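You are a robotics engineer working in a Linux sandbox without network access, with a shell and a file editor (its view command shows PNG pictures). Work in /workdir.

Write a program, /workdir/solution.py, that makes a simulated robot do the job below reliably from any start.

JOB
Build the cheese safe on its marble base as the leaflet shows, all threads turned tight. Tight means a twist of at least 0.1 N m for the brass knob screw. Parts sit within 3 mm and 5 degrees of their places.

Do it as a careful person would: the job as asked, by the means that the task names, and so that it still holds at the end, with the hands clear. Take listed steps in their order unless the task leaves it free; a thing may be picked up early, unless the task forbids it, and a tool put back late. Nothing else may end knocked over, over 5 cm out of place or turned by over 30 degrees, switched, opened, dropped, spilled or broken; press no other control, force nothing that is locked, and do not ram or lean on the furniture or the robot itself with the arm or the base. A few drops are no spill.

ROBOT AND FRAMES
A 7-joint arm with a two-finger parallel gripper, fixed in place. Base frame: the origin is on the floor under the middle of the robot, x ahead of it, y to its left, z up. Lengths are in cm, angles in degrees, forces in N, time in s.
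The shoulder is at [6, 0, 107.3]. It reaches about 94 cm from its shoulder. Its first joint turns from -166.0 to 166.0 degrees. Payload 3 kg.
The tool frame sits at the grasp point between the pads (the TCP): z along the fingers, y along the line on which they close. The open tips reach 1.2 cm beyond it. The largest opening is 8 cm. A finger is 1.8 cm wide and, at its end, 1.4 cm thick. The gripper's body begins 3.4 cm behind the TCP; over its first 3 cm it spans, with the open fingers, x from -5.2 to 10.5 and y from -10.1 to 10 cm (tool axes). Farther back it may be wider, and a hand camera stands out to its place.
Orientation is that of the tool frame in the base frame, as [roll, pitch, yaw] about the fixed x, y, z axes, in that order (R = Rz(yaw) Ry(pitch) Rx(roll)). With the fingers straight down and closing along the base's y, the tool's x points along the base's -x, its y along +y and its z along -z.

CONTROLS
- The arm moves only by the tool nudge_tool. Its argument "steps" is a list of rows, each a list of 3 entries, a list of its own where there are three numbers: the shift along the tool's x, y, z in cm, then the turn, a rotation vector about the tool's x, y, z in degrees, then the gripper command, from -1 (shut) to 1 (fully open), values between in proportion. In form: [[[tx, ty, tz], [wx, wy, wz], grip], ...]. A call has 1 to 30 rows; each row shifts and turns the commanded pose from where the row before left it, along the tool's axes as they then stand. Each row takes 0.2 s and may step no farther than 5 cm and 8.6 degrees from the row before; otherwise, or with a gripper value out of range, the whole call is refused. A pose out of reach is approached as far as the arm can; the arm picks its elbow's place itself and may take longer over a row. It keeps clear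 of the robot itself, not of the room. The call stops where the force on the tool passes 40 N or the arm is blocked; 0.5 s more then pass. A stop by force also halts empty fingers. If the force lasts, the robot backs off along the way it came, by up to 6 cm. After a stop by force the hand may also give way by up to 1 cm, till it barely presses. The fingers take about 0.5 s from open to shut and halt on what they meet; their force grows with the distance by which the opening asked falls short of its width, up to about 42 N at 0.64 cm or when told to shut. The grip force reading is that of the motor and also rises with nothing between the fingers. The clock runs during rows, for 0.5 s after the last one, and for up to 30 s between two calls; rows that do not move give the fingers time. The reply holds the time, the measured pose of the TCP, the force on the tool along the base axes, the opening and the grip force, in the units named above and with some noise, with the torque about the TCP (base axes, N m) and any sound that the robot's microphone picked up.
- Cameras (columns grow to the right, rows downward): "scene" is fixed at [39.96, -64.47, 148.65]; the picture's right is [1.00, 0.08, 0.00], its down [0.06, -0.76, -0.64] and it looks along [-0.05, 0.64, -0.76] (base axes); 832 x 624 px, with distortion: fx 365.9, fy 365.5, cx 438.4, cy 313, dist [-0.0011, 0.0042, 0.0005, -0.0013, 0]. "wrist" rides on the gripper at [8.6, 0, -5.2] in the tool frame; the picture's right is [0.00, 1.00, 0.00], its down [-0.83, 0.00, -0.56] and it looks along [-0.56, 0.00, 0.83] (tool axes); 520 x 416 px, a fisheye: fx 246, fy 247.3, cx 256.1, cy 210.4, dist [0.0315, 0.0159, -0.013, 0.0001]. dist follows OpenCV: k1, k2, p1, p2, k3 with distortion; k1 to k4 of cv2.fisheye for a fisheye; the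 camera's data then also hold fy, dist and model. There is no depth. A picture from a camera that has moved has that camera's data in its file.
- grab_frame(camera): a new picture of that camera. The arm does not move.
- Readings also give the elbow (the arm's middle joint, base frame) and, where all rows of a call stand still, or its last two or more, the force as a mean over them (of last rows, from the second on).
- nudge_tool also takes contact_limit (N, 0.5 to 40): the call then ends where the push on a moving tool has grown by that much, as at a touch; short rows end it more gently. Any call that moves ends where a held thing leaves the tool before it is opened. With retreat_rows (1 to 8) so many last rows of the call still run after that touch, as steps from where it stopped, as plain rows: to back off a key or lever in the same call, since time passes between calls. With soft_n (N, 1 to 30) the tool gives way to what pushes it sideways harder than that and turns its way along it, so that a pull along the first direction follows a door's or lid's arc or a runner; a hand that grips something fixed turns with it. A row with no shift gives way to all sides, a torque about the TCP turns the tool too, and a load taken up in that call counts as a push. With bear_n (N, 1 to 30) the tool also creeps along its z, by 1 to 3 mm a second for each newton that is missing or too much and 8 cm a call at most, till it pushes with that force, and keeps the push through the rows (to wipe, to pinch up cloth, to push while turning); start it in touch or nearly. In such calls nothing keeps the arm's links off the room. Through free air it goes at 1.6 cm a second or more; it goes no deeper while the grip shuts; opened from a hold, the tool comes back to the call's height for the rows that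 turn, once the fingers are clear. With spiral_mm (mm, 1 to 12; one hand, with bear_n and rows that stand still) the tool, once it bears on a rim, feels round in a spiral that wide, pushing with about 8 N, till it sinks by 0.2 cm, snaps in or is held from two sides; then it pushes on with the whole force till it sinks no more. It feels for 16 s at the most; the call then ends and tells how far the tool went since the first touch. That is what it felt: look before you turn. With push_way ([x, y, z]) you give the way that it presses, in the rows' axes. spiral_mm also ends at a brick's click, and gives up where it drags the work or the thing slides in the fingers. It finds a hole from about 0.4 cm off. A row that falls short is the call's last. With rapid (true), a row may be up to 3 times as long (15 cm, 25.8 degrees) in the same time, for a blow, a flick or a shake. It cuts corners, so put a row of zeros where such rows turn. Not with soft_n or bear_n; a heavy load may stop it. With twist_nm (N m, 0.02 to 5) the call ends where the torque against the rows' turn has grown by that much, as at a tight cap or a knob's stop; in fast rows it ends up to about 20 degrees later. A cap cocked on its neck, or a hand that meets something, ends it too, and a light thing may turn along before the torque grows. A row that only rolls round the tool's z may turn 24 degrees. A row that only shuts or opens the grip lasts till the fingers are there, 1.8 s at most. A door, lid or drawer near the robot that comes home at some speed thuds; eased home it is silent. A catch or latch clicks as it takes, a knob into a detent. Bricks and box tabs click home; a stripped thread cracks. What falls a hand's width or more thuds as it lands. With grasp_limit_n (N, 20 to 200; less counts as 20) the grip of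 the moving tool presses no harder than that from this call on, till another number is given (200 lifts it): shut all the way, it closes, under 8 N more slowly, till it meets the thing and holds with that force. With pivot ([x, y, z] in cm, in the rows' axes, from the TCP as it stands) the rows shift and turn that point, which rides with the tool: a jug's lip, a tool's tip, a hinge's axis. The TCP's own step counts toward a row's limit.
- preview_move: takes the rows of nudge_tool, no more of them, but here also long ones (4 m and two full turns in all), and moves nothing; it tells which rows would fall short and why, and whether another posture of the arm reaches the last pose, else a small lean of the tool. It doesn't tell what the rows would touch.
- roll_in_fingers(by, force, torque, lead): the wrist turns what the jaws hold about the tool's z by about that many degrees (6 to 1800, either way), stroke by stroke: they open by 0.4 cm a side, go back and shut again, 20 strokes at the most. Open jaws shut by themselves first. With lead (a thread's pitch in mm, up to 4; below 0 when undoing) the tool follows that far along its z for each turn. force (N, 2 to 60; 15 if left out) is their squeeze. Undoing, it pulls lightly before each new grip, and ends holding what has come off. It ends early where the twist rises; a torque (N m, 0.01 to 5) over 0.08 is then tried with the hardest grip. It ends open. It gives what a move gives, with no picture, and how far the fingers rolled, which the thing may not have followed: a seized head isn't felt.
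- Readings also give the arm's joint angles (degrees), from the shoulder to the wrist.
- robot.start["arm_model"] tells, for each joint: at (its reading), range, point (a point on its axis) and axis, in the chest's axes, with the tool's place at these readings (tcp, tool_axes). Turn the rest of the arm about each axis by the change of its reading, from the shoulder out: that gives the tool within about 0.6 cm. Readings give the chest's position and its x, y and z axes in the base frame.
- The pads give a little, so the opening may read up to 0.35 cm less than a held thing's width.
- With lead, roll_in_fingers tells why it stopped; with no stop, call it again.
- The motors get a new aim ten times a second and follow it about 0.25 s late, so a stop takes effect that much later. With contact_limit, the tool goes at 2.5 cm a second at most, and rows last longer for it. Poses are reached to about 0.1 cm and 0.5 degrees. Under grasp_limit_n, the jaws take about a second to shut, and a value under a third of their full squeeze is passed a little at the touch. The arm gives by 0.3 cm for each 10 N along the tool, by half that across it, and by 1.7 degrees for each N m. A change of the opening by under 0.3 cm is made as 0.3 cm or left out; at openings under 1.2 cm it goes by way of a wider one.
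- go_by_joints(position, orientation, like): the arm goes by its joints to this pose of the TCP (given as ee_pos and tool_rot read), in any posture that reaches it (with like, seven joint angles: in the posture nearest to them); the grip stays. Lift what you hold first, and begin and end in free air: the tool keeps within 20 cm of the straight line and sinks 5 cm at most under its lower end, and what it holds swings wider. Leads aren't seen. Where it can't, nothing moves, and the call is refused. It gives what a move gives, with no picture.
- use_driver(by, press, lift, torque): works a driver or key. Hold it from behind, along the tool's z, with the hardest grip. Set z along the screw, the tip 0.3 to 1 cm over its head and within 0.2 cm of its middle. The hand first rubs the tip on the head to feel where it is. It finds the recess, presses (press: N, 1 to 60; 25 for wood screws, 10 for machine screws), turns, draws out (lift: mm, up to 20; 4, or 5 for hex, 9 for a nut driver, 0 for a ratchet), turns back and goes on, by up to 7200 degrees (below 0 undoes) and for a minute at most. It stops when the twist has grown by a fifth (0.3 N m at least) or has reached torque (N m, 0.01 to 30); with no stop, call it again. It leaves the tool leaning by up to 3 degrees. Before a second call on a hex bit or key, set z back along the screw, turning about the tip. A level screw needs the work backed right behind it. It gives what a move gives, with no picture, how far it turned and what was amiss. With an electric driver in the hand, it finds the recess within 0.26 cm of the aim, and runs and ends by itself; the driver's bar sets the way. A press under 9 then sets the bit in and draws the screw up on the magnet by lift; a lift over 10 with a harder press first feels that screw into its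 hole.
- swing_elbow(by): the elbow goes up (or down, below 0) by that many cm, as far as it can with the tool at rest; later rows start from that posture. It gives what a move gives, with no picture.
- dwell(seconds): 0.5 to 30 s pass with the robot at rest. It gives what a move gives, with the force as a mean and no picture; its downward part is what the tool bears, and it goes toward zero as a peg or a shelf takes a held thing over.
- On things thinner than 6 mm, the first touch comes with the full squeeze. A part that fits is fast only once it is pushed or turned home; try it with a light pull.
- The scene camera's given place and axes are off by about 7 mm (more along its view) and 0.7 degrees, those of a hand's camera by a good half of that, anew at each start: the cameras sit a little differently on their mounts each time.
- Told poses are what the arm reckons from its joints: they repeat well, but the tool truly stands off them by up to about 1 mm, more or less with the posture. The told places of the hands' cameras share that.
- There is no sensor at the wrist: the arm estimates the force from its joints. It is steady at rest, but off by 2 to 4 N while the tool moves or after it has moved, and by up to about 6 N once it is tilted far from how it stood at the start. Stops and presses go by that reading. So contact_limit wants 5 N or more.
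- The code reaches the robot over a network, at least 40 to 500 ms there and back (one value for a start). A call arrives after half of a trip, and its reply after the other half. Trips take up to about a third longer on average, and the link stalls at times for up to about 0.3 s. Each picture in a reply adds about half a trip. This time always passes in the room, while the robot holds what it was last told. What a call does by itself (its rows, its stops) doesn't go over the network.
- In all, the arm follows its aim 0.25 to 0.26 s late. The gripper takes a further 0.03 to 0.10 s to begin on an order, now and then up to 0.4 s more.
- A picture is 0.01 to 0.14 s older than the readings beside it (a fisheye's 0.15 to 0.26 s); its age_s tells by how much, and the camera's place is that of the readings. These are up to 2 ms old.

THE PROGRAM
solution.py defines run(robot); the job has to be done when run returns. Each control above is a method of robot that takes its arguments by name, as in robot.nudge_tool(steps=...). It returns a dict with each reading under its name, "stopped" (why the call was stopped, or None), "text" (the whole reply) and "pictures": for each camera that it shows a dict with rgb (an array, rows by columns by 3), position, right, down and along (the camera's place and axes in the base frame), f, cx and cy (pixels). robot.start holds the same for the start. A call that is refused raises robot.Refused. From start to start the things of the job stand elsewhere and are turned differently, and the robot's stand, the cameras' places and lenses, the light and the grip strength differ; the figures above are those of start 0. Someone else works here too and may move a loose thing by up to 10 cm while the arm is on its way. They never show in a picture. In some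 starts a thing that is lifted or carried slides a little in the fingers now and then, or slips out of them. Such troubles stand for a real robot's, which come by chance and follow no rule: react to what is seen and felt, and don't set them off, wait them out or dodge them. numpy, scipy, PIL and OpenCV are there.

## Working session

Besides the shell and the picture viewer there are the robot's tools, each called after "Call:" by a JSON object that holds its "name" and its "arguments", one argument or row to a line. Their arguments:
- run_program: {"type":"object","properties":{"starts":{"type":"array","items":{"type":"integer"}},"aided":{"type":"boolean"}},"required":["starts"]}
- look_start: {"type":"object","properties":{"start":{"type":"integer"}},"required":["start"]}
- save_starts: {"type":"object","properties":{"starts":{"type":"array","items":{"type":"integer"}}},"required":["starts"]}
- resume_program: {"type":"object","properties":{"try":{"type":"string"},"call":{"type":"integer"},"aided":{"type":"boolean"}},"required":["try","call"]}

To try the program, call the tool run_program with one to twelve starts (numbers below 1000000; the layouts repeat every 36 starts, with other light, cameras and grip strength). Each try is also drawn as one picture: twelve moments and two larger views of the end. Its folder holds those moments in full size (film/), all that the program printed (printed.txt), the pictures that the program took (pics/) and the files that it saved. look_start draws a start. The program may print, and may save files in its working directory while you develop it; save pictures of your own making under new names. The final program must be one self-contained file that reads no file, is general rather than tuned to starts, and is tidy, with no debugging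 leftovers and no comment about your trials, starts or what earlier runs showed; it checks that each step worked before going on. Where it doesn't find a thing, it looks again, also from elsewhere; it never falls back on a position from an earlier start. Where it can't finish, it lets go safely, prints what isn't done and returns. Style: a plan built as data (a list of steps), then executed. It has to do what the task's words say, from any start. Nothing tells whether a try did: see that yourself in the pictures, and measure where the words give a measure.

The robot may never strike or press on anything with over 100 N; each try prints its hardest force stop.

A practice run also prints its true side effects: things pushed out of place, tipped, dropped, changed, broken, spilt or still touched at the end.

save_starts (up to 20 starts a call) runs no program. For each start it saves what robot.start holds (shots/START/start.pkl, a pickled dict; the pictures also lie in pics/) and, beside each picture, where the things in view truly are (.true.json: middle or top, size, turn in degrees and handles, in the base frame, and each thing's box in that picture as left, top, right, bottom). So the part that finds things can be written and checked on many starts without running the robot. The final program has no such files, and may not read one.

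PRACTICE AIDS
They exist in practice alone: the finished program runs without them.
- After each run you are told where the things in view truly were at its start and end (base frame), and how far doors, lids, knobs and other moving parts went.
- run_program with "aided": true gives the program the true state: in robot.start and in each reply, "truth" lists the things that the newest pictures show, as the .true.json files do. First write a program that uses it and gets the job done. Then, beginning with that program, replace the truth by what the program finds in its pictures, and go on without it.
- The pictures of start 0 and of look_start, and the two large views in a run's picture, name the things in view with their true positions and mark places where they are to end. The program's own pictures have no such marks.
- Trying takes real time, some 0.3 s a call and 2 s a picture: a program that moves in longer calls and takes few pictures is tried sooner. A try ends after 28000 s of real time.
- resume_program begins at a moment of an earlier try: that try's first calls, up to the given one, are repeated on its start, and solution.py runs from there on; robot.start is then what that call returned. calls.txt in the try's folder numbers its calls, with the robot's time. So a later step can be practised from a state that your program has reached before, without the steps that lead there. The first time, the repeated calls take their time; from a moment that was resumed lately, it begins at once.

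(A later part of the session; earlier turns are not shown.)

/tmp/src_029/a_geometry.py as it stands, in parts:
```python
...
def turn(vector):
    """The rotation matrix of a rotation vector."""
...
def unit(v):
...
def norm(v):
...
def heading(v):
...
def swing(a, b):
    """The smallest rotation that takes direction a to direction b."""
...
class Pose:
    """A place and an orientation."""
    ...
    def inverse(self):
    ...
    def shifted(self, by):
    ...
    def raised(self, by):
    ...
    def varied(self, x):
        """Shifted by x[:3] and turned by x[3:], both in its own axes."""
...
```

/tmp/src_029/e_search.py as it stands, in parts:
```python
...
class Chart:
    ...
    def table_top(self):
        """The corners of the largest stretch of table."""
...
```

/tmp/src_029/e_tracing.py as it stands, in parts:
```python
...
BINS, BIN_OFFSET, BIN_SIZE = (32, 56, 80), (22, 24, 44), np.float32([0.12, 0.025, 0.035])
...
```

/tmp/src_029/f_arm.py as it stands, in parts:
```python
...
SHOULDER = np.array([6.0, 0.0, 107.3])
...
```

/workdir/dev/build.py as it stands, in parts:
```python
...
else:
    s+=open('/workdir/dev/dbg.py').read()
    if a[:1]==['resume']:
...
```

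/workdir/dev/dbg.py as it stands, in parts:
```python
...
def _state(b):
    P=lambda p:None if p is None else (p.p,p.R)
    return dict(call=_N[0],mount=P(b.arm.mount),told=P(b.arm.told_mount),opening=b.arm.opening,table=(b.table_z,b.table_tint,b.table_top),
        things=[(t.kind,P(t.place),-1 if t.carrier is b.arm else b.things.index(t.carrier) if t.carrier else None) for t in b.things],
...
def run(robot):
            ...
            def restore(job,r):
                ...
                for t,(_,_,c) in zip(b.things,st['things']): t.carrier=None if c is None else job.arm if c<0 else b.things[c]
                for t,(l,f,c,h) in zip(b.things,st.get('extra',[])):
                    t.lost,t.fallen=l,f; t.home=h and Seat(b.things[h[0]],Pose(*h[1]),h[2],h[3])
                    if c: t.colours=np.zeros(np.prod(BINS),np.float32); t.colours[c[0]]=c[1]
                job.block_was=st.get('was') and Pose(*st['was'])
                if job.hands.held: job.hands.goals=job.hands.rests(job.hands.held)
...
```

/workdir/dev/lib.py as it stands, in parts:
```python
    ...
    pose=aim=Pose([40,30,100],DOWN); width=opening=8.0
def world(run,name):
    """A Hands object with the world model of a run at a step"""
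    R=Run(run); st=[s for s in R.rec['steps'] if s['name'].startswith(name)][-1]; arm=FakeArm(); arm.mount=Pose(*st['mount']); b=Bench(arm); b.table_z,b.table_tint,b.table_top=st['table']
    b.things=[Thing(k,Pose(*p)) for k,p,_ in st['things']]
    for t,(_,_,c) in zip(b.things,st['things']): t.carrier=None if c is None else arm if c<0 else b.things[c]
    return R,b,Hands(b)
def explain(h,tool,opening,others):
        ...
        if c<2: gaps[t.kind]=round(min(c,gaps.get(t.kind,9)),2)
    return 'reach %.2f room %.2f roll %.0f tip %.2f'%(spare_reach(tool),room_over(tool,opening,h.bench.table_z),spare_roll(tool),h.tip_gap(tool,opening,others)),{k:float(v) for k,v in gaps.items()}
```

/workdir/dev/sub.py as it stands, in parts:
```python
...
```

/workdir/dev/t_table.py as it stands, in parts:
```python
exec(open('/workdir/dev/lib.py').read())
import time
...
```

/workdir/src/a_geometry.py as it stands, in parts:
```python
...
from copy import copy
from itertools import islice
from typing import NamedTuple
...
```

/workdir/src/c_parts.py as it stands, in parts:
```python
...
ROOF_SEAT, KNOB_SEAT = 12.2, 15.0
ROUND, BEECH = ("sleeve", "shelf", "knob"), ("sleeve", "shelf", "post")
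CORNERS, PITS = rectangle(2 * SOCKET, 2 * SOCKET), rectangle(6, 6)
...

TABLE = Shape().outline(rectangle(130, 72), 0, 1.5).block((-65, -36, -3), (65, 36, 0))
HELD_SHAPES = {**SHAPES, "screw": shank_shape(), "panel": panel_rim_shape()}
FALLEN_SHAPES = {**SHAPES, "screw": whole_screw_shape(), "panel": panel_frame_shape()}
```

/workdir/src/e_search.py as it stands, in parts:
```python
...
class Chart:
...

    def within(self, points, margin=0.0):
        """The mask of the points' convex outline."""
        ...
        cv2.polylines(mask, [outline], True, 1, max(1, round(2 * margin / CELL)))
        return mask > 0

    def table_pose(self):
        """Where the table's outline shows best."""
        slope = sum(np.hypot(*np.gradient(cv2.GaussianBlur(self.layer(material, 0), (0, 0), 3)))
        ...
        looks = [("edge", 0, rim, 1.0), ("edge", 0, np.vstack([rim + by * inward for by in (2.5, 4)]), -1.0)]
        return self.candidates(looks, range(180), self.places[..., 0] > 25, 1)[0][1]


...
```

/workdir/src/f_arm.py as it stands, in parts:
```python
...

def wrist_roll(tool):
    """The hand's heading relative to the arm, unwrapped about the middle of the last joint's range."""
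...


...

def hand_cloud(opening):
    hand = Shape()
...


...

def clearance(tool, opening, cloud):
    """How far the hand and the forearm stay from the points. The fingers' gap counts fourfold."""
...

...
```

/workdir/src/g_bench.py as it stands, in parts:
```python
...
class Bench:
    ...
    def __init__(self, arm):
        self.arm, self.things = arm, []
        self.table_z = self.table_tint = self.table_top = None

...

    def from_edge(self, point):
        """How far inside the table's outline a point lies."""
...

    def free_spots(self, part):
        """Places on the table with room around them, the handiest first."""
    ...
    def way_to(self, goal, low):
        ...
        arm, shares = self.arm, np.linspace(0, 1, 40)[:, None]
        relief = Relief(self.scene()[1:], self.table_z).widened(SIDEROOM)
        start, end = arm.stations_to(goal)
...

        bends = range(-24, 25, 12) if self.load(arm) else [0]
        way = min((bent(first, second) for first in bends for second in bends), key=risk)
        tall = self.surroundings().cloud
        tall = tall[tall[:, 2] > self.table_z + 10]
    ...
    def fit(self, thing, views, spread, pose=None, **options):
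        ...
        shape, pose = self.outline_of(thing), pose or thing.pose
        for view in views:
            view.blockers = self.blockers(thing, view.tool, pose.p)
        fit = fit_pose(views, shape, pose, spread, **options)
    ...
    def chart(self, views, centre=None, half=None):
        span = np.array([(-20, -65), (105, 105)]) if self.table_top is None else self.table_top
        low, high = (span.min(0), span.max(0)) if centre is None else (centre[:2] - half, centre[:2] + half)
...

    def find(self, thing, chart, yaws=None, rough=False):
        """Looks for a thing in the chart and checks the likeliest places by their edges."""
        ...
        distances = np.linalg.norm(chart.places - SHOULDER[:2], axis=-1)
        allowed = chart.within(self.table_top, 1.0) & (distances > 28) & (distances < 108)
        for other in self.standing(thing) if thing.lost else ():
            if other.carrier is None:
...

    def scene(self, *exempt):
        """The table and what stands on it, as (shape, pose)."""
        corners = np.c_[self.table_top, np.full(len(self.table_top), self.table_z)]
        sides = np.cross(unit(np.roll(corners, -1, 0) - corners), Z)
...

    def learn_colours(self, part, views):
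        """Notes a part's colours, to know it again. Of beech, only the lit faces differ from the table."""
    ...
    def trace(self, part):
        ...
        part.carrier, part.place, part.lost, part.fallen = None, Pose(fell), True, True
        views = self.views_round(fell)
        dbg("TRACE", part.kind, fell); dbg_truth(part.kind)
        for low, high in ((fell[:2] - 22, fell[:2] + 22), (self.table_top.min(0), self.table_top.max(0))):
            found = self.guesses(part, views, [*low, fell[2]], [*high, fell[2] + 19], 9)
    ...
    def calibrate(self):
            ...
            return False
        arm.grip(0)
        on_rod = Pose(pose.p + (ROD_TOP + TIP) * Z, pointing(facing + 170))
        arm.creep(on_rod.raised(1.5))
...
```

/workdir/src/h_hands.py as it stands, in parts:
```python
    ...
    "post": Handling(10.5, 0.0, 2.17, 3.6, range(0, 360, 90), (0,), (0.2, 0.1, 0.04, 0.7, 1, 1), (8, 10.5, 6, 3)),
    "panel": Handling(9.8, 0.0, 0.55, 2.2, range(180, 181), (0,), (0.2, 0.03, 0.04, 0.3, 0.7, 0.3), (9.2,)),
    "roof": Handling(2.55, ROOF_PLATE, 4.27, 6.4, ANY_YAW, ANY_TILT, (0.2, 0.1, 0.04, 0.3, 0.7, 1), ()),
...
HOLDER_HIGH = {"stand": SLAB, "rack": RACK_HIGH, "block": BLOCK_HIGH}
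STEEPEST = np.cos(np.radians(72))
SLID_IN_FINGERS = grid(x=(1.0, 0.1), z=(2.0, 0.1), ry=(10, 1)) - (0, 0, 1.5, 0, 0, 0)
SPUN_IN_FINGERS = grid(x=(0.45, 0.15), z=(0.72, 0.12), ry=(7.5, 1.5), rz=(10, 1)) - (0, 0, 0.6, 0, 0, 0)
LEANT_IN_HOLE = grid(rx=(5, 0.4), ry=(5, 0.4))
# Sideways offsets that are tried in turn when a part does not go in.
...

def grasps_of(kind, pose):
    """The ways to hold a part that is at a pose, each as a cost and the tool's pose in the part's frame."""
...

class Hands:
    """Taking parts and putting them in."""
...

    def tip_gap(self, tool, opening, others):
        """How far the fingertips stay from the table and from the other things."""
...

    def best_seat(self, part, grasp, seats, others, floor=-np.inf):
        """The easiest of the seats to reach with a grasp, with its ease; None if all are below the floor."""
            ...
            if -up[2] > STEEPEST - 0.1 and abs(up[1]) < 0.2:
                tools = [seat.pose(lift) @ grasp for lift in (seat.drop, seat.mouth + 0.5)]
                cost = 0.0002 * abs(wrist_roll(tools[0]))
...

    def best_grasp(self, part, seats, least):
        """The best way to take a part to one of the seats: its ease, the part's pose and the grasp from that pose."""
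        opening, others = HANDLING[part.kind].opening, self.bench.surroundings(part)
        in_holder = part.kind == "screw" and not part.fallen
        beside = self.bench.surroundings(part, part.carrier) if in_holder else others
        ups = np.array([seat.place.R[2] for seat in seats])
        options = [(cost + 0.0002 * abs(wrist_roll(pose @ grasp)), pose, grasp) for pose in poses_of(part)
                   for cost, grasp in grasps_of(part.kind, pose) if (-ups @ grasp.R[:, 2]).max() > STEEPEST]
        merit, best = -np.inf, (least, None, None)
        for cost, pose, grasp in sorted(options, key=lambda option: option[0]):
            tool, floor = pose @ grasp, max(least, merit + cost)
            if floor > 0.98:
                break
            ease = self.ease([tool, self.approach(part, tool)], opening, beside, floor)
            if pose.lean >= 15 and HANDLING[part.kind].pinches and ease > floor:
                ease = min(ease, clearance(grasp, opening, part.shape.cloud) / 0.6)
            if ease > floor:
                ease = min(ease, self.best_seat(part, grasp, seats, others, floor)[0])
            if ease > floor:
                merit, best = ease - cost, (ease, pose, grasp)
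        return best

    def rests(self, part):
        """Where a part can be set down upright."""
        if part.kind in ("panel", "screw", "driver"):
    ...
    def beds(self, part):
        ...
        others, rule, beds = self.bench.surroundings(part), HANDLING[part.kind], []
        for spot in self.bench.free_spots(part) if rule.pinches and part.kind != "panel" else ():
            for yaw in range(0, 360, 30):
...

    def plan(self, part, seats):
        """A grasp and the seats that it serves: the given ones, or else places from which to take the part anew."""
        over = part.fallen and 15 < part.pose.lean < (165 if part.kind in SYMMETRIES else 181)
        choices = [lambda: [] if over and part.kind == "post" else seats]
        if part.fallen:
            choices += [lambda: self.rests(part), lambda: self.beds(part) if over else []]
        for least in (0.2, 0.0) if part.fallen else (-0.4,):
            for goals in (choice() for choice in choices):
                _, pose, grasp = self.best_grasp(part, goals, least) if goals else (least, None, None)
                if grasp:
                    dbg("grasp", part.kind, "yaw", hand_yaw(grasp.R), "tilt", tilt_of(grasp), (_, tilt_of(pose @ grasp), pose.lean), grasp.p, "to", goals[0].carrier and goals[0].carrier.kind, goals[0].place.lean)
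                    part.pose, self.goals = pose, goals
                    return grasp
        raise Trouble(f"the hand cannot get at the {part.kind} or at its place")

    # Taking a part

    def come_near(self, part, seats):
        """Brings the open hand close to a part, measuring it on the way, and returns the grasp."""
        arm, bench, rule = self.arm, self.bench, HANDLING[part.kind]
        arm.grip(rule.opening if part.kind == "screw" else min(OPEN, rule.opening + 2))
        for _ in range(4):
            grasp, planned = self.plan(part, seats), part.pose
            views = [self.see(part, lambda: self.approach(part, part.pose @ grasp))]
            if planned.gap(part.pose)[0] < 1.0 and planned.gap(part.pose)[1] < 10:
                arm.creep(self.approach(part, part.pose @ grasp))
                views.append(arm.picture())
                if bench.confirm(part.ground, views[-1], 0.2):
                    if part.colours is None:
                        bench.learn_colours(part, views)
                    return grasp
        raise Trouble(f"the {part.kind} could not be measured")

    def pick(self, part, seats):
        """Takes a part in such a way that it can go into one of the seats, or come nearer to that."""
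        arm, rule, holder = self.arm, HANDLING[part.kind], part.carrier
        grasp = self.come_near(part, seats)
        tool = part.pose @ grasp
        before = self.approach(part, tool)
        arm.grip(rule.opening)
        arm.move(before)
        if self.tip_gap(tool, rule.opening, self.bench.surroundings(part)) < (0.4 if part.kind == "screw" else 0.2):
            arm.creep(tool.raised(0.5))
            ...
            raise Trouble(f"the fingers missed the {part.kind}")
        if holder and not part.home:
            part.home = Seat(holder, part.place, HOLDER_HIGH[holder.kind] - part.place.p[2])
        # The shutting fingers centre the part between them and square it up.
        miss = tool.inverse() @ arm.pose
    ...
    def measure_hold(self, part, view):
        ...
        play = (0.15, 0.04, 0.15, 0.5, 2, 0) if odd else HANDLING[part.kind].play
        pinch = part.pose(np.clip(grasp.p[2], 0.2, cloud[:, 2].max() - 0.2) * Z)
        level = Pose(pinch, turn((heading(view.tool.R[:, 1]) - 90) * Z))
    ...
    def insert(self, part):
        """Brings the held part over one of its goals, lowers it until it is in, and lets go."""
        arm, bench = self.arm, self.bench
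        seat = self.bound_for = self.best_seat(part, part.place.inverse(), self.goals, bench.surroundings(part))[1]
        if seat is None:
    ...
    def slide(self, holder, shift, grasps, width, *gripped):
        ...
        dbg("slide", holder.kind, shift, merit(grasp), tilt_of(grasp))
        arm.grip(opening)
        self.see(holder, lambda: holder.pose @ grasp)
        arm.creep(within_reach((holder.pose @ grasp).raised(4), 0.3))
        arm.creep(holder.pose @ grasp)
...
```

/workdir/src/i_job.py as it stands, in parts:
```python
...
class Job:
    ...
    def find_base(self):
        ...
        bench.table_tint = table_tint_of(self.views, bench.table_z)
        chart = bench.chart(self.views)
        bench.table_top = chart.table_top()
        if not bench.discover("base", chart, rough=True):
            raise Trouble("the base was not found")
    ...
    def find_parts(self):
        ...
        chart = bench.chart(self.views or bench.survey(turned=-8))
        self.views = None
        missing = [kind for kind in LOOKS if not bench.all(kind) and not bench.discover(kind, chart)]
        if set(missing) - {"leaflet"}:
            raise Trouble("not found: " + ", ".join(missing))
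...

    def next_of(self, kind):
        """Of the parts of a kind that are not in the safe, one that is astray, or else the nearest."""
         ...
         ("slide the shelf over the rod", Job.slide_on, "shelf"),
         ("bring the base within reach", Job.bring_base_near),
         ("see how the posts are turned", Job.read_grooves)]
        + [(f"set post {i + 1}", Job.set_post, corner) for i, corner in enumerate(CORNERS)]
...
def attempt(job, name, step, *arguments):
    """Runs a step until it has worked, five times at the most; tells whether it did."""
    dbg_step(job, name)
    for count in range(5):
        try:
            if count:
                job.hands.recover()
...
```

```bash
cd /workdir
cat > /tmp/ed.py <<'E'
exec(open('/workdir/dev/sub.py').read())
# ---- table
between('c_','TABLE = Shape()','HELD_SHAPES','TABLE = Shape().outline(rectangle(*2 * TABLE_HALF), 0, 1.5).block((*-TABLE_HALF - 0.2, -9), (*TABLE_HALF + 0.2, 0))\n')
sub('c_','ROUND, BEECH =','TABLE_HALF = np.array([65.0, 36.0])\nROUND, BEECH =')
sub('e_s','def table_pose(self):\n        """Where the table\'s outline shows best."""','def table_poses(self):\n        """Where the table\'s outline shows best."""')
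sub('e_s','return self.candidates(looks, range(180), self.places[..., 0] > 25, 1)[0][1]','return [pose for _, pose in self.candidates(looks, range(180), self.places[..., 0] > 25, 5)]')
sub('g_','self.table_z = self.table_tint = self.table_top = None','self.table_z = self.table_tint = self.table = None')
between('g_','    def from_edge(self','    def free_spots','''    def items(self, *exempt):
        return [(thing.shape, thing.pose) for thing in self.standing(*exempt)]

    def scene(self, *exempt):
        """The table and what stands on it, as (shape, pose)."""
        return [(TABLE, self.table)] + self.items(*exempt)

    def from_edge(self, point):
        """How far inside the table's outline a point lies."""
        return (TABLE_HALF - np.abs(self.table.inverse()(point)[:2])).min()

    def table_gap(self, points):
        return -TABLE.depths(self.table.inverse()(points)).max()

''')
sub('g_','Relief(self.scene()[1:], self.table_z)','Relief(self.items(), self.table_z)')
sub('g_','''        bends = range(-24, 25, 12) if self.load(arm) else [0]
        way = min((bent(first, second) for first in bends for second in bends), key=risk)
''','''        bends = product(range(-24, 25, 12), repeat=2)
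        way = min((bent(*bend) for bend in bends), key=risk) if self.load(arm) else bent(0, 0)
''')
sub('a_','from itertools import islice','from functools import cache\nfrom heapq import heappop, heappush\nfrom itertools import count, islice, product')
between('g_','        span = np.array([(-20, -65)','        for view in views:\n            view.camera','''        low, high = ((-20, -65), (105, 105)) if centre is None else (centre[:2] - half, centre[:2] + half)
''')
sub('g_','''        allowed = chart.within(self.table_top, 1.0) & (distances > 28) & (distances < 108)
''','''        allowed = (distances > 28) & (distances < 108)
        if self.table:
            allowed &= chart.within(self.table(TABLE.cloud))
''')
between('g_','    def scene(self, *exempt):\n        """The table and what stands on it, as (shape, pose)."""\n        corners','    def learn_colours','')
sub('g_','''    def find(self, thing, chart''','''    def find_table(self, chart):
        """Fits the table's outline to the views from over it, in which its sides are hidden."""
        def fit(pose):
            views = [view for view in chart.views if (np.abs(pose.inverse()(view.camera.p)[:2]) < TABLE_HALF).all()]
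            return fit_pose(views, TABLE, pose, (1, 1, 0, 0, 0, 1), reaches=(9, 7, 5, 4, 3, 2, 1.5))

        best = max(map(fit, chart.table_poses()), key=lambda fit: fit.support)
        dbg("table", best.quality, best.pose.p, best.pose.yaw)
        if best.quality < 0.5:
            raise Trouble("the table's edges were not found")
        self.table = best.pose

    def find(self, thing, chart''')
sub('g_','(self.table_top.min(0), self.table_top.max(0))):','(corners.min(0), corners.max(0))):')
sub('g_','''        views = self.views_round(fell)
''','''        views, corners = self.views_round(fell), self.table(TABLE.cloud)[:, :2]
''')
sub('i_','''        chart = bench.chart(self.views)
        bench.table_top = chart.table_top()
        if not bench.discover("base", chart, rough=True):''','''        if not bench.discover("base", bench.chart(self.views), rough=True):''')
sub('i_','''        self.views = None
''','''        self.views = None
        bench.find_table(chart)
''')
between('e_s','    def within(self, points, margin','        return mask > 0','''    def within(self, points):
        """The mask of the points' convex outline."""
        mask = np.zeros(self.size[::-1], np.uint8)
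        cv2.fillConvexPoly(mask, cv2.convexHull(((points[:, :2] - self.low) / CELL).astype(np.int32)), 1)
''')
# ---- hand clouds
between('f_','def hand_cloud(','def clearance','''def cloud_of(boxes):
    shape = Shape()
    for low, high in boxes:
        shape.block(low, high)
    return shape.cloud


BODY_CLOUD = cloud_of(HAND_BOXES)


@cache
def finger_cloud(opening):
    return cloud_of(finger_boxes(opening))


def hand_cloud(opening):
    return np.vstack([BODY_CLOUD, finger_cloud(opening)])


''')
sub('f_','''def wrist_roll(tool):''','''def spare_room(tool):
    """How much nearer to the robot's own body the wrist could come."""
    return norm((wrist_of(tool) - SHOULDER)[:2]) - 20


def wrist_roll(tool):''')
between('h_','    def tip_gap(self','    def best_seat','''    def tip_gap(self, tools, opening, others):
        """How far the fingertips stay from the table and from the other things."""
        corners = rectangle(2 * FINGER_HALF, opening) + rectangle(2 * FINGER_HALF, opening + 2.8)
        tips = np.vstack([tool([(x, y, TIP) for x, y in corners]) for tool in tools])
        return min(self.bench.table_gap(tips), -others.depths(tips).max())

    def ease(self, tools, opening, others, floor=-np.inf):
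        """How comfortably the arm comes down through the poses: 1 with room to spare, below 0 where it can't.

        It looks no further once the result is below the floor.
        """
        bench = self.bench

        def measures():
            for tool in tools[::-1]:
                yield 4 * bench.table_gap(tool(finger_cloud(opening)))
                yield bench.table_gap(tool(BODY_CLOUD))
                yield min(spare_reach(tool) / 1.3, spare_room(tool) / 2, spare_roll(tool) / 12)
                yield wrist_of(tool)[2] - LINK_RADIUS - 1 - bench.table_z
            yield 4 * self.tip_gap(tools, opening, others)
            for tool in tools[::-1] + [within_reach(tools[0].raised(7))]:
                yield clearance(tool, opening, others.cloud) / 1.5

        ease = 1.0
        for measure in measures():
            ease = min(ease, measure)
            if ease < floor:
                break
        return ease

    def way_in(self, part, pose, grasp):
        """The fingers' opening and the poses by which they come to a grasp on a part that is at a pose."""
        tool, opening = pose @ grasp, HANDLING[part.kind].opening
        if part.kind == "screw" and not part.fallen:
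            return opening, [tool.shifted(3 * part.carrier.pose.R @ -Y + 2 * Z), tool]
        if part.kind == "panel" and lies_flat(pose):
            return OPEN, scoop(pose, grasp)
        return opening, [tool.varied([0, 0, -4.5, 0, 0, 0]), tool]

''')
sub('h_','for lift in (seat.drop, seat.mouth + 0.5)]','for lift in (seat.mouth + 0.5, seat.drop)]')
between('h_','def grasps_of(','class Hands','''def lies_flat(pose):
    """Whether a panel's faces are too level for the fingers to shut on them."""
    return abs(pose.R[2, 1]) > STEEPEST_SHUT


def tipped_up(pose, share=1.0):
    """A flat panel, tipped up about its lower long edge by a share of the way to where it can be pinched."""
    side = -np.sign(pose.R[2, 1])
    rise = 90 - SCOOP_TILT - heading((abs(pose.R[2, 1]), pose.R[2, 2]))
    return pose @ Pose(0.3 * side * Y, turn(share * rise * side * X)) @ Pose(-0.3 * side * Y)


def scoop(pose, grasp):
    """The poses by which one open finger gets under a flat panel's edge and lifts it between the fingers."""
    tool = tipped_up(pose) @ grasp
    edge = np.array([grasp.p[0], -0.3 * np.sign(pose.R[2, 1]), PANEL_HIGH])
    arc = np.array([tipped_up(pose, share)(edge) for share in np.linspace(0, 1, 60)])
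    last = np.argmax(np.abs(tool.inverse()(arc)[:, 1]) < OPEN / 2)
    way = [tool.shifted(arc[last * third // 3] - arc[last]) for third in range(4)]
    beside = way[0].shifted(1.6 * pose.R[:, 2])
    return [beside.raised(4.5), beside] + way


def panel_grasps(pose):
    """Grasps along the upper long edge of a fallen panel. The camera sees it best from beyond its end."""
    flat = lies_flat(pose)
    for x, tilt in product((0, 1.5, 3, 4.2, 5.2, -3, -5.2), (0,) if flat else range(-70, 71, 10)):
        grasp = Pose((x, 0, PANEL_HIGH - 0.7), pointing(180, tilt))
        down = -((tipped_up(pose) if flat else pose) @ grasp).R[2, 2]
        if down > STEEPEST and pose.R[2, 2] > -0.3:
            yield 0.4 * (1 - down) + 0.02 * abs(x) + 0.4 * (x < 0) + 0.004 * abs(tilt), grasp


def grasps_of(part, pose):
    """The ways to hold a part that is at a pose, each as a cost and the tool's pose in the part's frame."""
    rule = HANDLING[part.kind]
    if part.kind == "panel" and part.fallen:
        yield from panel_grasps(pose)
    elif pose.lean < 15 or not rule.pinches:
        for tilt, yaw in product(rule.tilts, rule.yaws):
            tips = TIP * np.cos(np.radians(tilt)) + FINGER_HALF * np.sin(np.radians(abs(tilt)))
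            yield 0.006 * abs(tilt), Pose(max(rule.height, rule.ledge + tips + 0.12) * Z, pointing(yaw, tilt))
    else:
        for R in (pointing(yaw, tilt) for yaw in range(0, 360, 90) for tilt in range(-180, 180, 5)):
            _, slope, down = -pose.R[2] @ R
            if down > STEEPEST and abs(slope) < STEEPEST_SHUT:
                for (rank, height), pad in product(enumerate(rule.pinches), PADS):
                    yield 0.4 * (1 - down) + 0.05 * rank + 0.2 * pad @ pad, Pose(height * Z - R @ pad, R)


class Push(NamedTuple):
    """A straight push with the shut fingers."""
    cost: float
    start: Pose         # of the tool
    shift: np.ndarray
    end: Pose           # of the part


def laid_flat(part, pose, level):
    """A lying part's pose once it has come to rest on a level."""
    up = pose.R[:, 1 if part.kind == "panel" else np.abs(pose.R[2]).argmax()]
    flat = turned_about_middle(part.shape, pose, pose.R.T @ swing(up * np.sign(up[2]), Z) @ pose.R)
    return flat.raised(level - flat(part.shape.cloud)[:, 2].min())


class Pusher:
    """Foresees where pushes along a lying part's own axes would take it."""

    RUN_UP, LENGTHS = 0.8, np.arange(0, 36, 0.5)

    def __init__(self, part, scene):
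        self.part, self.relief, cloud = part, Relief(scene, 0), part.shape.cloud
        self.near, self.firm = self.relief.widened(1.25), self.relief.widened(-1.5)
        self.core = np.unique(np.clip(cloud, cloud.min(0) + 0.29, cloud.max(0) - 0.29).round(1), axis=0)
        self.hand = hand_cloud(0)[hand_cloud(0)[:, 2] > -6] - TIP * Z

    def pushes(self, pose):
        """All pushes from a pose."""
        rolls = self.part.kind in ROUND + ("screw", "driver") and 15 < pose.lean < 165
        for index, sign in product((2,) if rolls else range(3), (1, -1)):
            if abs(pose.R[2, index]) < 0.42 and np.ptp(self.core[:, index]) > 0.1:
                yield from self.along(pose, sign * pose.R[:, index], np.ptp(self.part.shape.cloud[:, index]) / 2)

    def along(self, pose, axis, half):
        ahead, middle, core = unit(axis * (1, 1, 0)), pose(self.part.shape.middle), pose(self.core)
        rear, shifts = middle - half * axis, self.LENGTHS[:, None] * ahead
        bodies = core + (shifts + self.LENGTHS[:, None] * max(axis[2], 0) * Z)[:, None]
        levels = self.relief.at(bodies).max(1)
        firm = (self.firm.at(middle + shifts) > levels - 0.1) & (levels > 0)
        open_way = np.logical_and.accumulate(self.relief.gap(bodies) > min(0, self.relief.gap(core)) - 0.05)
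        open_way[2:] &= np.logical_and.accumulate(levels > levels[0] - 0.5)[:-2]    # it drops away from the fingers
        propped = (abs(axis[2]) < 0.09) & ~firm[0] & (self.LENGTHS < 7) & (levels > levels[0] - 0.1)
        costs = 8 + self.LENGTHS + 0.5 * np.cumsum(self.near.gap(bodies) < 0)
        left = open_way & (firm | propped) & (self.LENGTHS > 0)
        for yaw in (0, 180, 90, 270) if left.any() else ():
            R = pointing(heading(ahead) + yaw)
            tip = rear * (1, 1, 0) - ((1.4 if yaw % 180 else FINGER_HALF) + self.RUN_UP) * ahead
            tips = tip + np.vstack([[0 * ahead], shifts[1:] + self.RUN_UP * ahead])
            heights = np.maximum.accumulate(0.2 - self.relief.gap(self.hand @ R.T + tips[:, None]))
            radii = np.linalg.norm((tips - SHOULDER)[:, :2], axis=1)
            can = np.logical_and.accumulate((heights < rear[2] + 0.05) & (radii > 30) & (radii < 79))
            if spare_roll(Pose(tip, R)) > 25:
                for i in np.flatnonzero(left & can):
                    moved = pose.shifted(shifts[i])
                    yield Push(costs[i] + 2 * (yaw % 180 > 0), Pose(tip + (max(heights[i], rear[2] - 1) + TIP) * Z, R),
                               tips[i] - tip, laid_flat(self.part, moved, levels[i]) if firm[i] else moved)
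                left &= ~can

    def looks_free(self, pose):
        """Whether a finger could get under a panel's long edge, or down on both sides of another part."""
        if self.part.kind == "panel":
            spots = pose([(x, 0, z) for x in range(-5, 6, 2) for z in (-0.6, PANEL_HIGH + 0.6)])
            return (spots[:, 2] - self.near.at(spots)).max() > 2.2
        spots = pose(self.part.shape.middle) + 2.5 * np.array([X, Y, -X, -Y])
        return self.near.gap(spots) > 0 and self.firm.at(spots).min() > 0

    def search(self, pose, possible):
        """Where runs of pushes lead, the cheapest first, as (first push, pose). The first push has to be possible."""
        order, seen, expanded = count(), set(), set()
        queue = sorted((push.cost, next(order), push, push.end) for push in self.pushes(pose) if possible(push))
        while queue and len(expanded) < 500:
            cost, _, first, end = heappop(queue)
            fine, coarse = (tuple(np.round((end.p - pose.p) / step)) for step in (0.5, 2.5))
            if fine not in seen and self.looks_free(end):
                yield first, end
            for push in self.pushes(end) if coarse not in expanded else ():
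                heappush(queue, (cost + push.cost, next(order), first, push.end))
            seen.add(fine)
            expanded.add(coarse)


''')
sub('h_','STEEPEST = np.cos(np.radians(72))','''STEEPEST, STEEPEST_SHUT = np.cos(np.radians(72)), 0.72      # the fingers' least dip; the most of their shutting
SCOOP_TILT = 35''')
sub('h_','0.7, 0.3), (9.2,)),','0.7, 0.3), ()),')
between('h_','    def best_grasp(self','    def rests(','''    def best_grasp(self, part, seats, least):
        """The best way to take a part to one of the seats: its ease, the part's pose and the grasp from that pose."""
        others = self.bench.surroundings(part)
        in_holder = part.kind == "screw" and not part.fallen
        beside = self.bench.surroundings(part, part.carrier) if in_holder else others
        ups = np.array([seat.place.R[2] for seat in seats])
        options = [(cost + 0.0002 * abs(wrist_roll(pose @ grasp)), pose, grasp) for pose in poses_of(part)
                   for cost, grasp in grasps_of(part, pose) if (-ups @ grasp.R[:, 2]).max() > STEEPEST]
        merit, best = -np.inf, (least, None, None)
        for cost, pose, grasp in sorted(options, key=lambda option: option[0]):
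            floor = max(least, merit + cost)
            if floor > 0.98:
                break
            opening, way = self.way_in(part, pose, grasp)
            ease = self.ease(way, opening, beside, floor)
            if pose.lean >= 15 and part.kind not in ("shelf", "roof") and ease > floor:
                ease = min(ease, clearance(grasp, opening, part.shape.cloud) / 0.6)
            if ease > floor:
                ease = min(ease, self.best_seat(part, grasp, seats, others, floor)[0])
            if ease > floor:
                merit, best = ease - cost, (ease, pose, grasp)
        return best

''')
sub('h_','if rule.pinches and part.kind != "panel" else ():','if rule.pinches else ():')
between('h_','    def plan(self','        arm.grip(0)\n        dbg("width"','''    def plan(self, part, seats):
        """A grasp for the given seats, or else for places from which to take the part anew; None if there is none."""
        over = part.fallen and 15 < part.pose.lean < (165 if part.kind in SYMMETRIES else 181)
        choices = [lambda: [] if over and part.kind == "post" else seats]
        if part.fallen:
            choices += [lambda: self.rests(part), lambda: self.beds(part) if over else []]
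        for least in (0.2, 0.0) if part.fallen else (-0.4,):
            for goals in (choice() for choice in choices):
                _, pose, grasp = self.best_grasp(part, goals, least) if goals else (least, None, None)
                if grasp:
                    dbg("grasp", part.kind, "yaw", hand_yaw(grasp.R), "tilt", tilt_of(grasp), (_, tilt_of(pose @ grasp), pose.lean), grasp.p, "to", goals[0].carrier and goals[0].carrier.kind, goals[0].place.lean)
                    part.pose, self.goals = pose, goals
                    return grasp
        return None

    # Pushing a part to where it can be taken

    def best_push(self, part):
        """The first of the pushes that take a part to where it can be grasped."""
        others, was = self.bench.surroundings(part), poses_of(part)[0]

        def possible(push):
            way = [push.start.shifted(share * push.shift) for share in (0, 0.5, 1)]
            return self.ease(way, 0, others, 0.15) > 0.15

        try:
            for push, part.pose in islice(Pusher(part, self.bench.scene(part)).search(was, possible), 300):
                if part.kind != "panel" or self.best_grasp(part, self.rests(part), 0.6)[2]:
                    dbg("push", part.kind, push.shift, "from", was(part.shape.middle), "toward", part.pose(part.shape.middle), push.start.p)
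                    return push
        finally:
            part.pose = was
        raise Trouble(f"the hand cannot get at the {part.kind}")

    def dislodge(self, part):
        """Pushes a part once. A long push toward the table's edge stops short, for a look."""
        arm, bench, push = self.arm, self.bench, self.best_push(part)
        wary = norm(push.shift) > 8 and bench.from_edge(push.end(part.shape.middle)) < 5
        shift = push.shift - 4 * wary * unit(push.shift)
        arm.grip(0)
        bench.fly(push.start)
        arm.creep(push.start)
        arm.feel(push.start.shifted(shift), 9, 0.5)
        part.pose = push.end.shifted((arm.pose.p - push.start.p - push.shift) * (1, 1, 0))
        arm.move(arm.aim.shifted(-0.6 * unit(shift)))
        arm.lift(5, 9)
        arm.grip(OPEN)
        part.lost = not bench.examine(part)
        if part.lost:
            raise Trouble(f"the {part.kind} went astray when it was pushed")

    # Taking a part

    def come_near(self, part, seats):
        """Brings the open hand close to a part, measuring it on the way, and returns the grasp."""
        arm, bench, rule = self.arm, self.bench, HANDLING[part.kind]
        for _ in range(8):
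            grasp, planned = self.plan(part, seats), part.pose
            if not grasp:
                if not part.fallen:
                    break
                self.dislodge(part)
                continue
            opening = self.way_in(part, part.pose, grasp)[0]
            arm.grip(opening if part.kind == "screw" else min(OPEN, opening + 2))

            def before():
                return self.way_in(part, part.pose, grasp)[1][0]

            views = [self.see(part, before)]
            if planned.gap(part.pose)[0] < 1.0 and planned.gap(part.pose)[1] < 10:
                arm.creep(before())
                views.append(arm.picture())
                if bench.confirm(part.ground, views[-1], 0.2):
                    if part.kind == "panel" and not part.fallen:
                        part.pose = bench.fit(part, views, (0.1, 0.03, 0.02, 1, 0, 0.3), moves=LEANT_IN_SLOT).pose
                    if part.colours is None:
                        bench.learn_colours(part, views)
                    return grasp
        raise Trouble(f"the hand cannot get at the {part.kind} or at its place")

    def pick(self, part, seats):
        """Takes a part in such a way that it can go into one of the seats, or come nearer to that."""
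        arm, rule, holder = self.arm, HANDLING[part.kind], part.carrier
        if holder and not part.home:
            part.home = Seat(holder, part.place, HOLDER_HIGH[holder.kind] - part.place.p[2])
        grasp = self.come_near(part, seats)
        opening, (before, *way, tool) = self.way_in(part, part.pose, grasp)
        arm.grip(opening)
        arm.move(before)
        for pose in way:
            arm.creep(pose)
        if self.tip_gap([tool], opening, self.bench.surroundings(part)) < (0.4 if part.kind == "screw" else 0.2):
            arm.creep(tool.raised(0.5))
            if arm.feel(tool.raised(-0.75), pace=0.1):
                raise Trouble(f"the fingers did not meet what the {part.kind} rests on")
            arm.move(arm.aim.raised(0.1))
        else:
            arm.creep(tool)
''')
sub('h_','''            arm.grip(rule.opening)
            arm.creep(before)
            if part.fallen:''','''            arm.grip(opening)
            arm.creep(tool.varied([0, 0, -3, 0, 0, 0]) if way else before)
            if part.fallen:''')
sub('h_','''        if holder and not part.home:
            part.home = Seat(holder, part.place, HOLDER_HIGH[holder.kind] - part.place.p[2])
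        # The shutting''','''        # The shutting''')
sub('h_','LEANT_IN_HOLE = grid(rx=(5, 0.4), ry=(5, 0.4))','LEANT_IN_HOLE, LEANT_IN_SLOT = grid(rx=(5, 0.4), ry=(5, 0.4)), grid(rx=(5, 0.25))')
sub('h_','pinch = part.pose(np.clip(grasp.p[2], 0.2, cloud[:, 2].max() - 0.2) * Z)','pinch = part.pose(np.clip(grasp.p, cloud.min(0) + 0.2, cloud.max(0) - 0.2))')
sub('h_','        arm, bench, rule = self.arm, self.bench, HANDLING[part.kind]\n        for _ in range(8):','        arm, bench = self.arm, self.bench\n        for _ in range(8):')
# ---- knob
sub('i_','''    def next_of(self''','''    def clear_knob(self):
        """Slides the knob away from the base if the finished safe would leave the hand no room to take it."""
        knob = self.bench.one("knob")

        def lack():
            return 4.8 - norm(np.maximum(np.abs(self.base.pose.inverse()(knob.pose.p)[:2]) - 9.2, 0))

        self.hands.make_way(knob, lack, 9, [grasp for _, grasp in grasps_of(knob, Pose())], HANDLING["knob"].width)

    def next_of(self''')
sub('i_','''Job.bring_base_near),
''','''Job.bring_base_near), ("make room round the knob", Job.clear_knob),
''')
sub('i_','five times at the most','eight times at the most'); sub('i_','for count in range(5):\n        try:\n            if count:','for failures in range(8):\n        try:\n            if failures:')
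# ---- dev
sub('/workdir/dev/dbg.py','table=(b.table_z,b.table_tint,b.table_top)','table=(b.table_z,b.table_tint,P(b.table))')
sub('/workdir/dev/dbg.py',"b.table_z,b.table_tint,b.table_top=st['table']","b.table_z,b.table_tint,b.table=*st['table'][:2],Pose(*st['table'][2])")
sub('/workdir/dev/lib.py',"b.table_z,b.table_tint,b.table_top=st['table']\n","b.table_z,b.table_tint=st['table'][:2]; b.table=table_of(R,st)\n")
sub('/workdir/dev/lib.py','def world(run,name):','''def table_of(R,st):
    if isinstance(st['table'][2],tuple): return Pose(*st['table'][2])
    import json,os
    f='/workdir/dev/tables.pkl'; T=pickle.load(open(f,'rb')) if os.path.exists(f) else {}; s=int(R.dir.split('start')[-1])%36
    if s not in T:
        R=Run(sorted(d for d in glob.glob(f'/workdir/runs/02[5-9]_start{s}') if len(glob.glob(d+'/pics/*_wrist.png'))>25)[0].split('/')[-1]); arm=FakeArm(); arm.mount=Pose(*st['mount']); b=Bench(arm); b.table_z,b.table_tint=st['table'][:2]
        b.find_table(b.chart([R.view(i) for i in range(13)])); T[s]=(b.table.p,b.table.R); pickle.dump(T,open(f,'wb'))
    return Pose(*T[s])
def world(run,name):''')
sub('/workdir/dev/lib.py',"    return R,b,Hands(b)","""    for t,(l,f,c,h) in zip(b.things,st.get('extra',[])):
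        t.lost,t.fallen=l,f; t.home=h and Seat(b.things[h[0]],Pose(*h[1]),h[2],h[3])
        if c: t.colours=np.zeros(np.prod(BINS),np.float32); t.colours[c[0]]=c[1]
    return R,b,Hands(b)""")
sub('/workdir/dev/lib.py',"room_over(tool,opening,h.bench.table_z),spare_roll(tool),h.tip_gap(tool,opening,others)","h.bench.table_gap(tool(BODY_CLOUD)),spare_roll(tool),h.tip_gap([tool],opening,others)")
sub('/workdir/dev/build.py',"""        s+=f"\\nRESUME=""","""        if not isinstance(st['table'][2],tuple):
            g={}; exec(open('/workdir/dev/lib.py').read(),g); t=g['table_of'](g['Run'](folder.split('/')[-1]),st); st['table']=(*st['table'][:2],(t.p,t.R))
        s+=f"\\nRESUME=""")
E
python3 /tmp/ed.py; grep -n "\bcount\b" src/*.py | grep -v "\.count" | cut -c1-110; python3 --version
```

```text
src/a_geometry.py:9:from itertools import count, islice, product
src/b_shapes.py:36:    def ring(self, radius, z, count, contrast=ANY, centre=(0, 0)):
src/b_shapes.py:37:        angles = 2 * np.pi * (np.arange(count) + 0.5) / count
src/b_shapes.py:38:        out = np.c_[np.cos(angles), np.sin(angles), np.zeros(count)]
src/b_shapes.py:57:        """Takes in another shape; its round walls count only where they share this one's a
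src/e_search.py:124:    def candidates(self, looks, yaws, allowed, count):
src/e_search.py:133:        for _ in range(count):
src/e_search.py:169:        count = np.maximum(seen.sum(0), 1)
src/e_search.py:170:        mean = (seen[..., None] * samples).sum(0) / count[:, None]
src/e_search.py:171:        return (seen * np.linalg.norm(samples - mean, axis=-1)).sum() / (count - 1).sum()
src/e_tracing.py:75:        total, count = 0, min(1.0, 0.2 * len(self.views))
src/e_tracing.py:79:            total, count = total + shown * signs[v, u].T, count + shown
src/e_tracing.py:80:        return total / count
src/e_tracing.py:82:    def spots(self, low, high, count):
src/e_tracing.py:91:        for _ in range(count):
src/g_bench.py:291:    def guesses(self, part, views, low, high, count, hunch=None):
src/g_bench.py:295:        settled = sorted(map(clues.settle, clues.spots(low, high, count)), key=lambda entry
src/g_bench.py:307:        dbg_guess(self, part, views, low, high, count, hunch)
src/h_hands.py:188:        order, seen, expanded = count(), set(), set()
src/h_hands.py:461:            count = len(view.imagined(pose, [(part.shape, pose @ part.place)]).sight(shape,
src/h_hands.py:462:            return min(count, 90) - norm(pose.p - tool.p)
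Python 3.13.15
```

```bash
cd /workdir && ls && wc -l src/*.py dev/*.py
```

```text
dev
pics
runs
shots
solution.py
src
src_v1
start0
view
   105 src/a_geometry.py
   149 src/b_shapes.py
   144 src/c_parts.py
   211 src/d_vision.py
   185 src/e_search.py
   154 src/e_tracing.py
   248 src/f_arm.py
   388 src/g_bench.py
   643 src/h_hands.py
   256 src/i_job.py
    16 dev/build.py
     1 dev/cal.py
    75 dev/dbg.py
    22 dev/drops.py
    20 dev/drops2.py
    25 dev/e1.py
    29 dev/e2.py
    26 dev/e3.py
    10 dev/e4.py
    24 dev/e5.py
     5 dev/e5lib.py
    21 dev/e6.py
    31 dev/geo.py
    24 dev/layouts.py
    79 dev/lib.py
    35 dev/m1.py
    10 dev/m2.py
    51 dev/m3.py
     7 dev/m4.py
    30 dev/m5.py
    10 dev/mont.py
     6 dev/sub.py
    26 dev/sum.py
    11 dev/sv.py
    21 dev/t_chart.py
    13 dev/t_find.py
    17 dev/t_find29.py
    18 dev/t_knob.py
    38 dev/t_plan.py
    12 dev/t_rack.py
    15 dev/t_rack2.py
    26 dev/t_search.py
    14 dev/t_table.py
    11 dev/tile.py
     7 dev/truth.py
    58 dev/x1.py
    22 dev/x10.py
     9 dev/x11.py
    19 dev/x2.py
    42 dev/x3.py
    43 dev/x4.py
    39 dev/x5.py
    35 dev/x6.py
    20 dev/x7.py
    22 dev/x8.py
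    12 dev/x9.py
    38 dev/xlib.py
  3628 total
```

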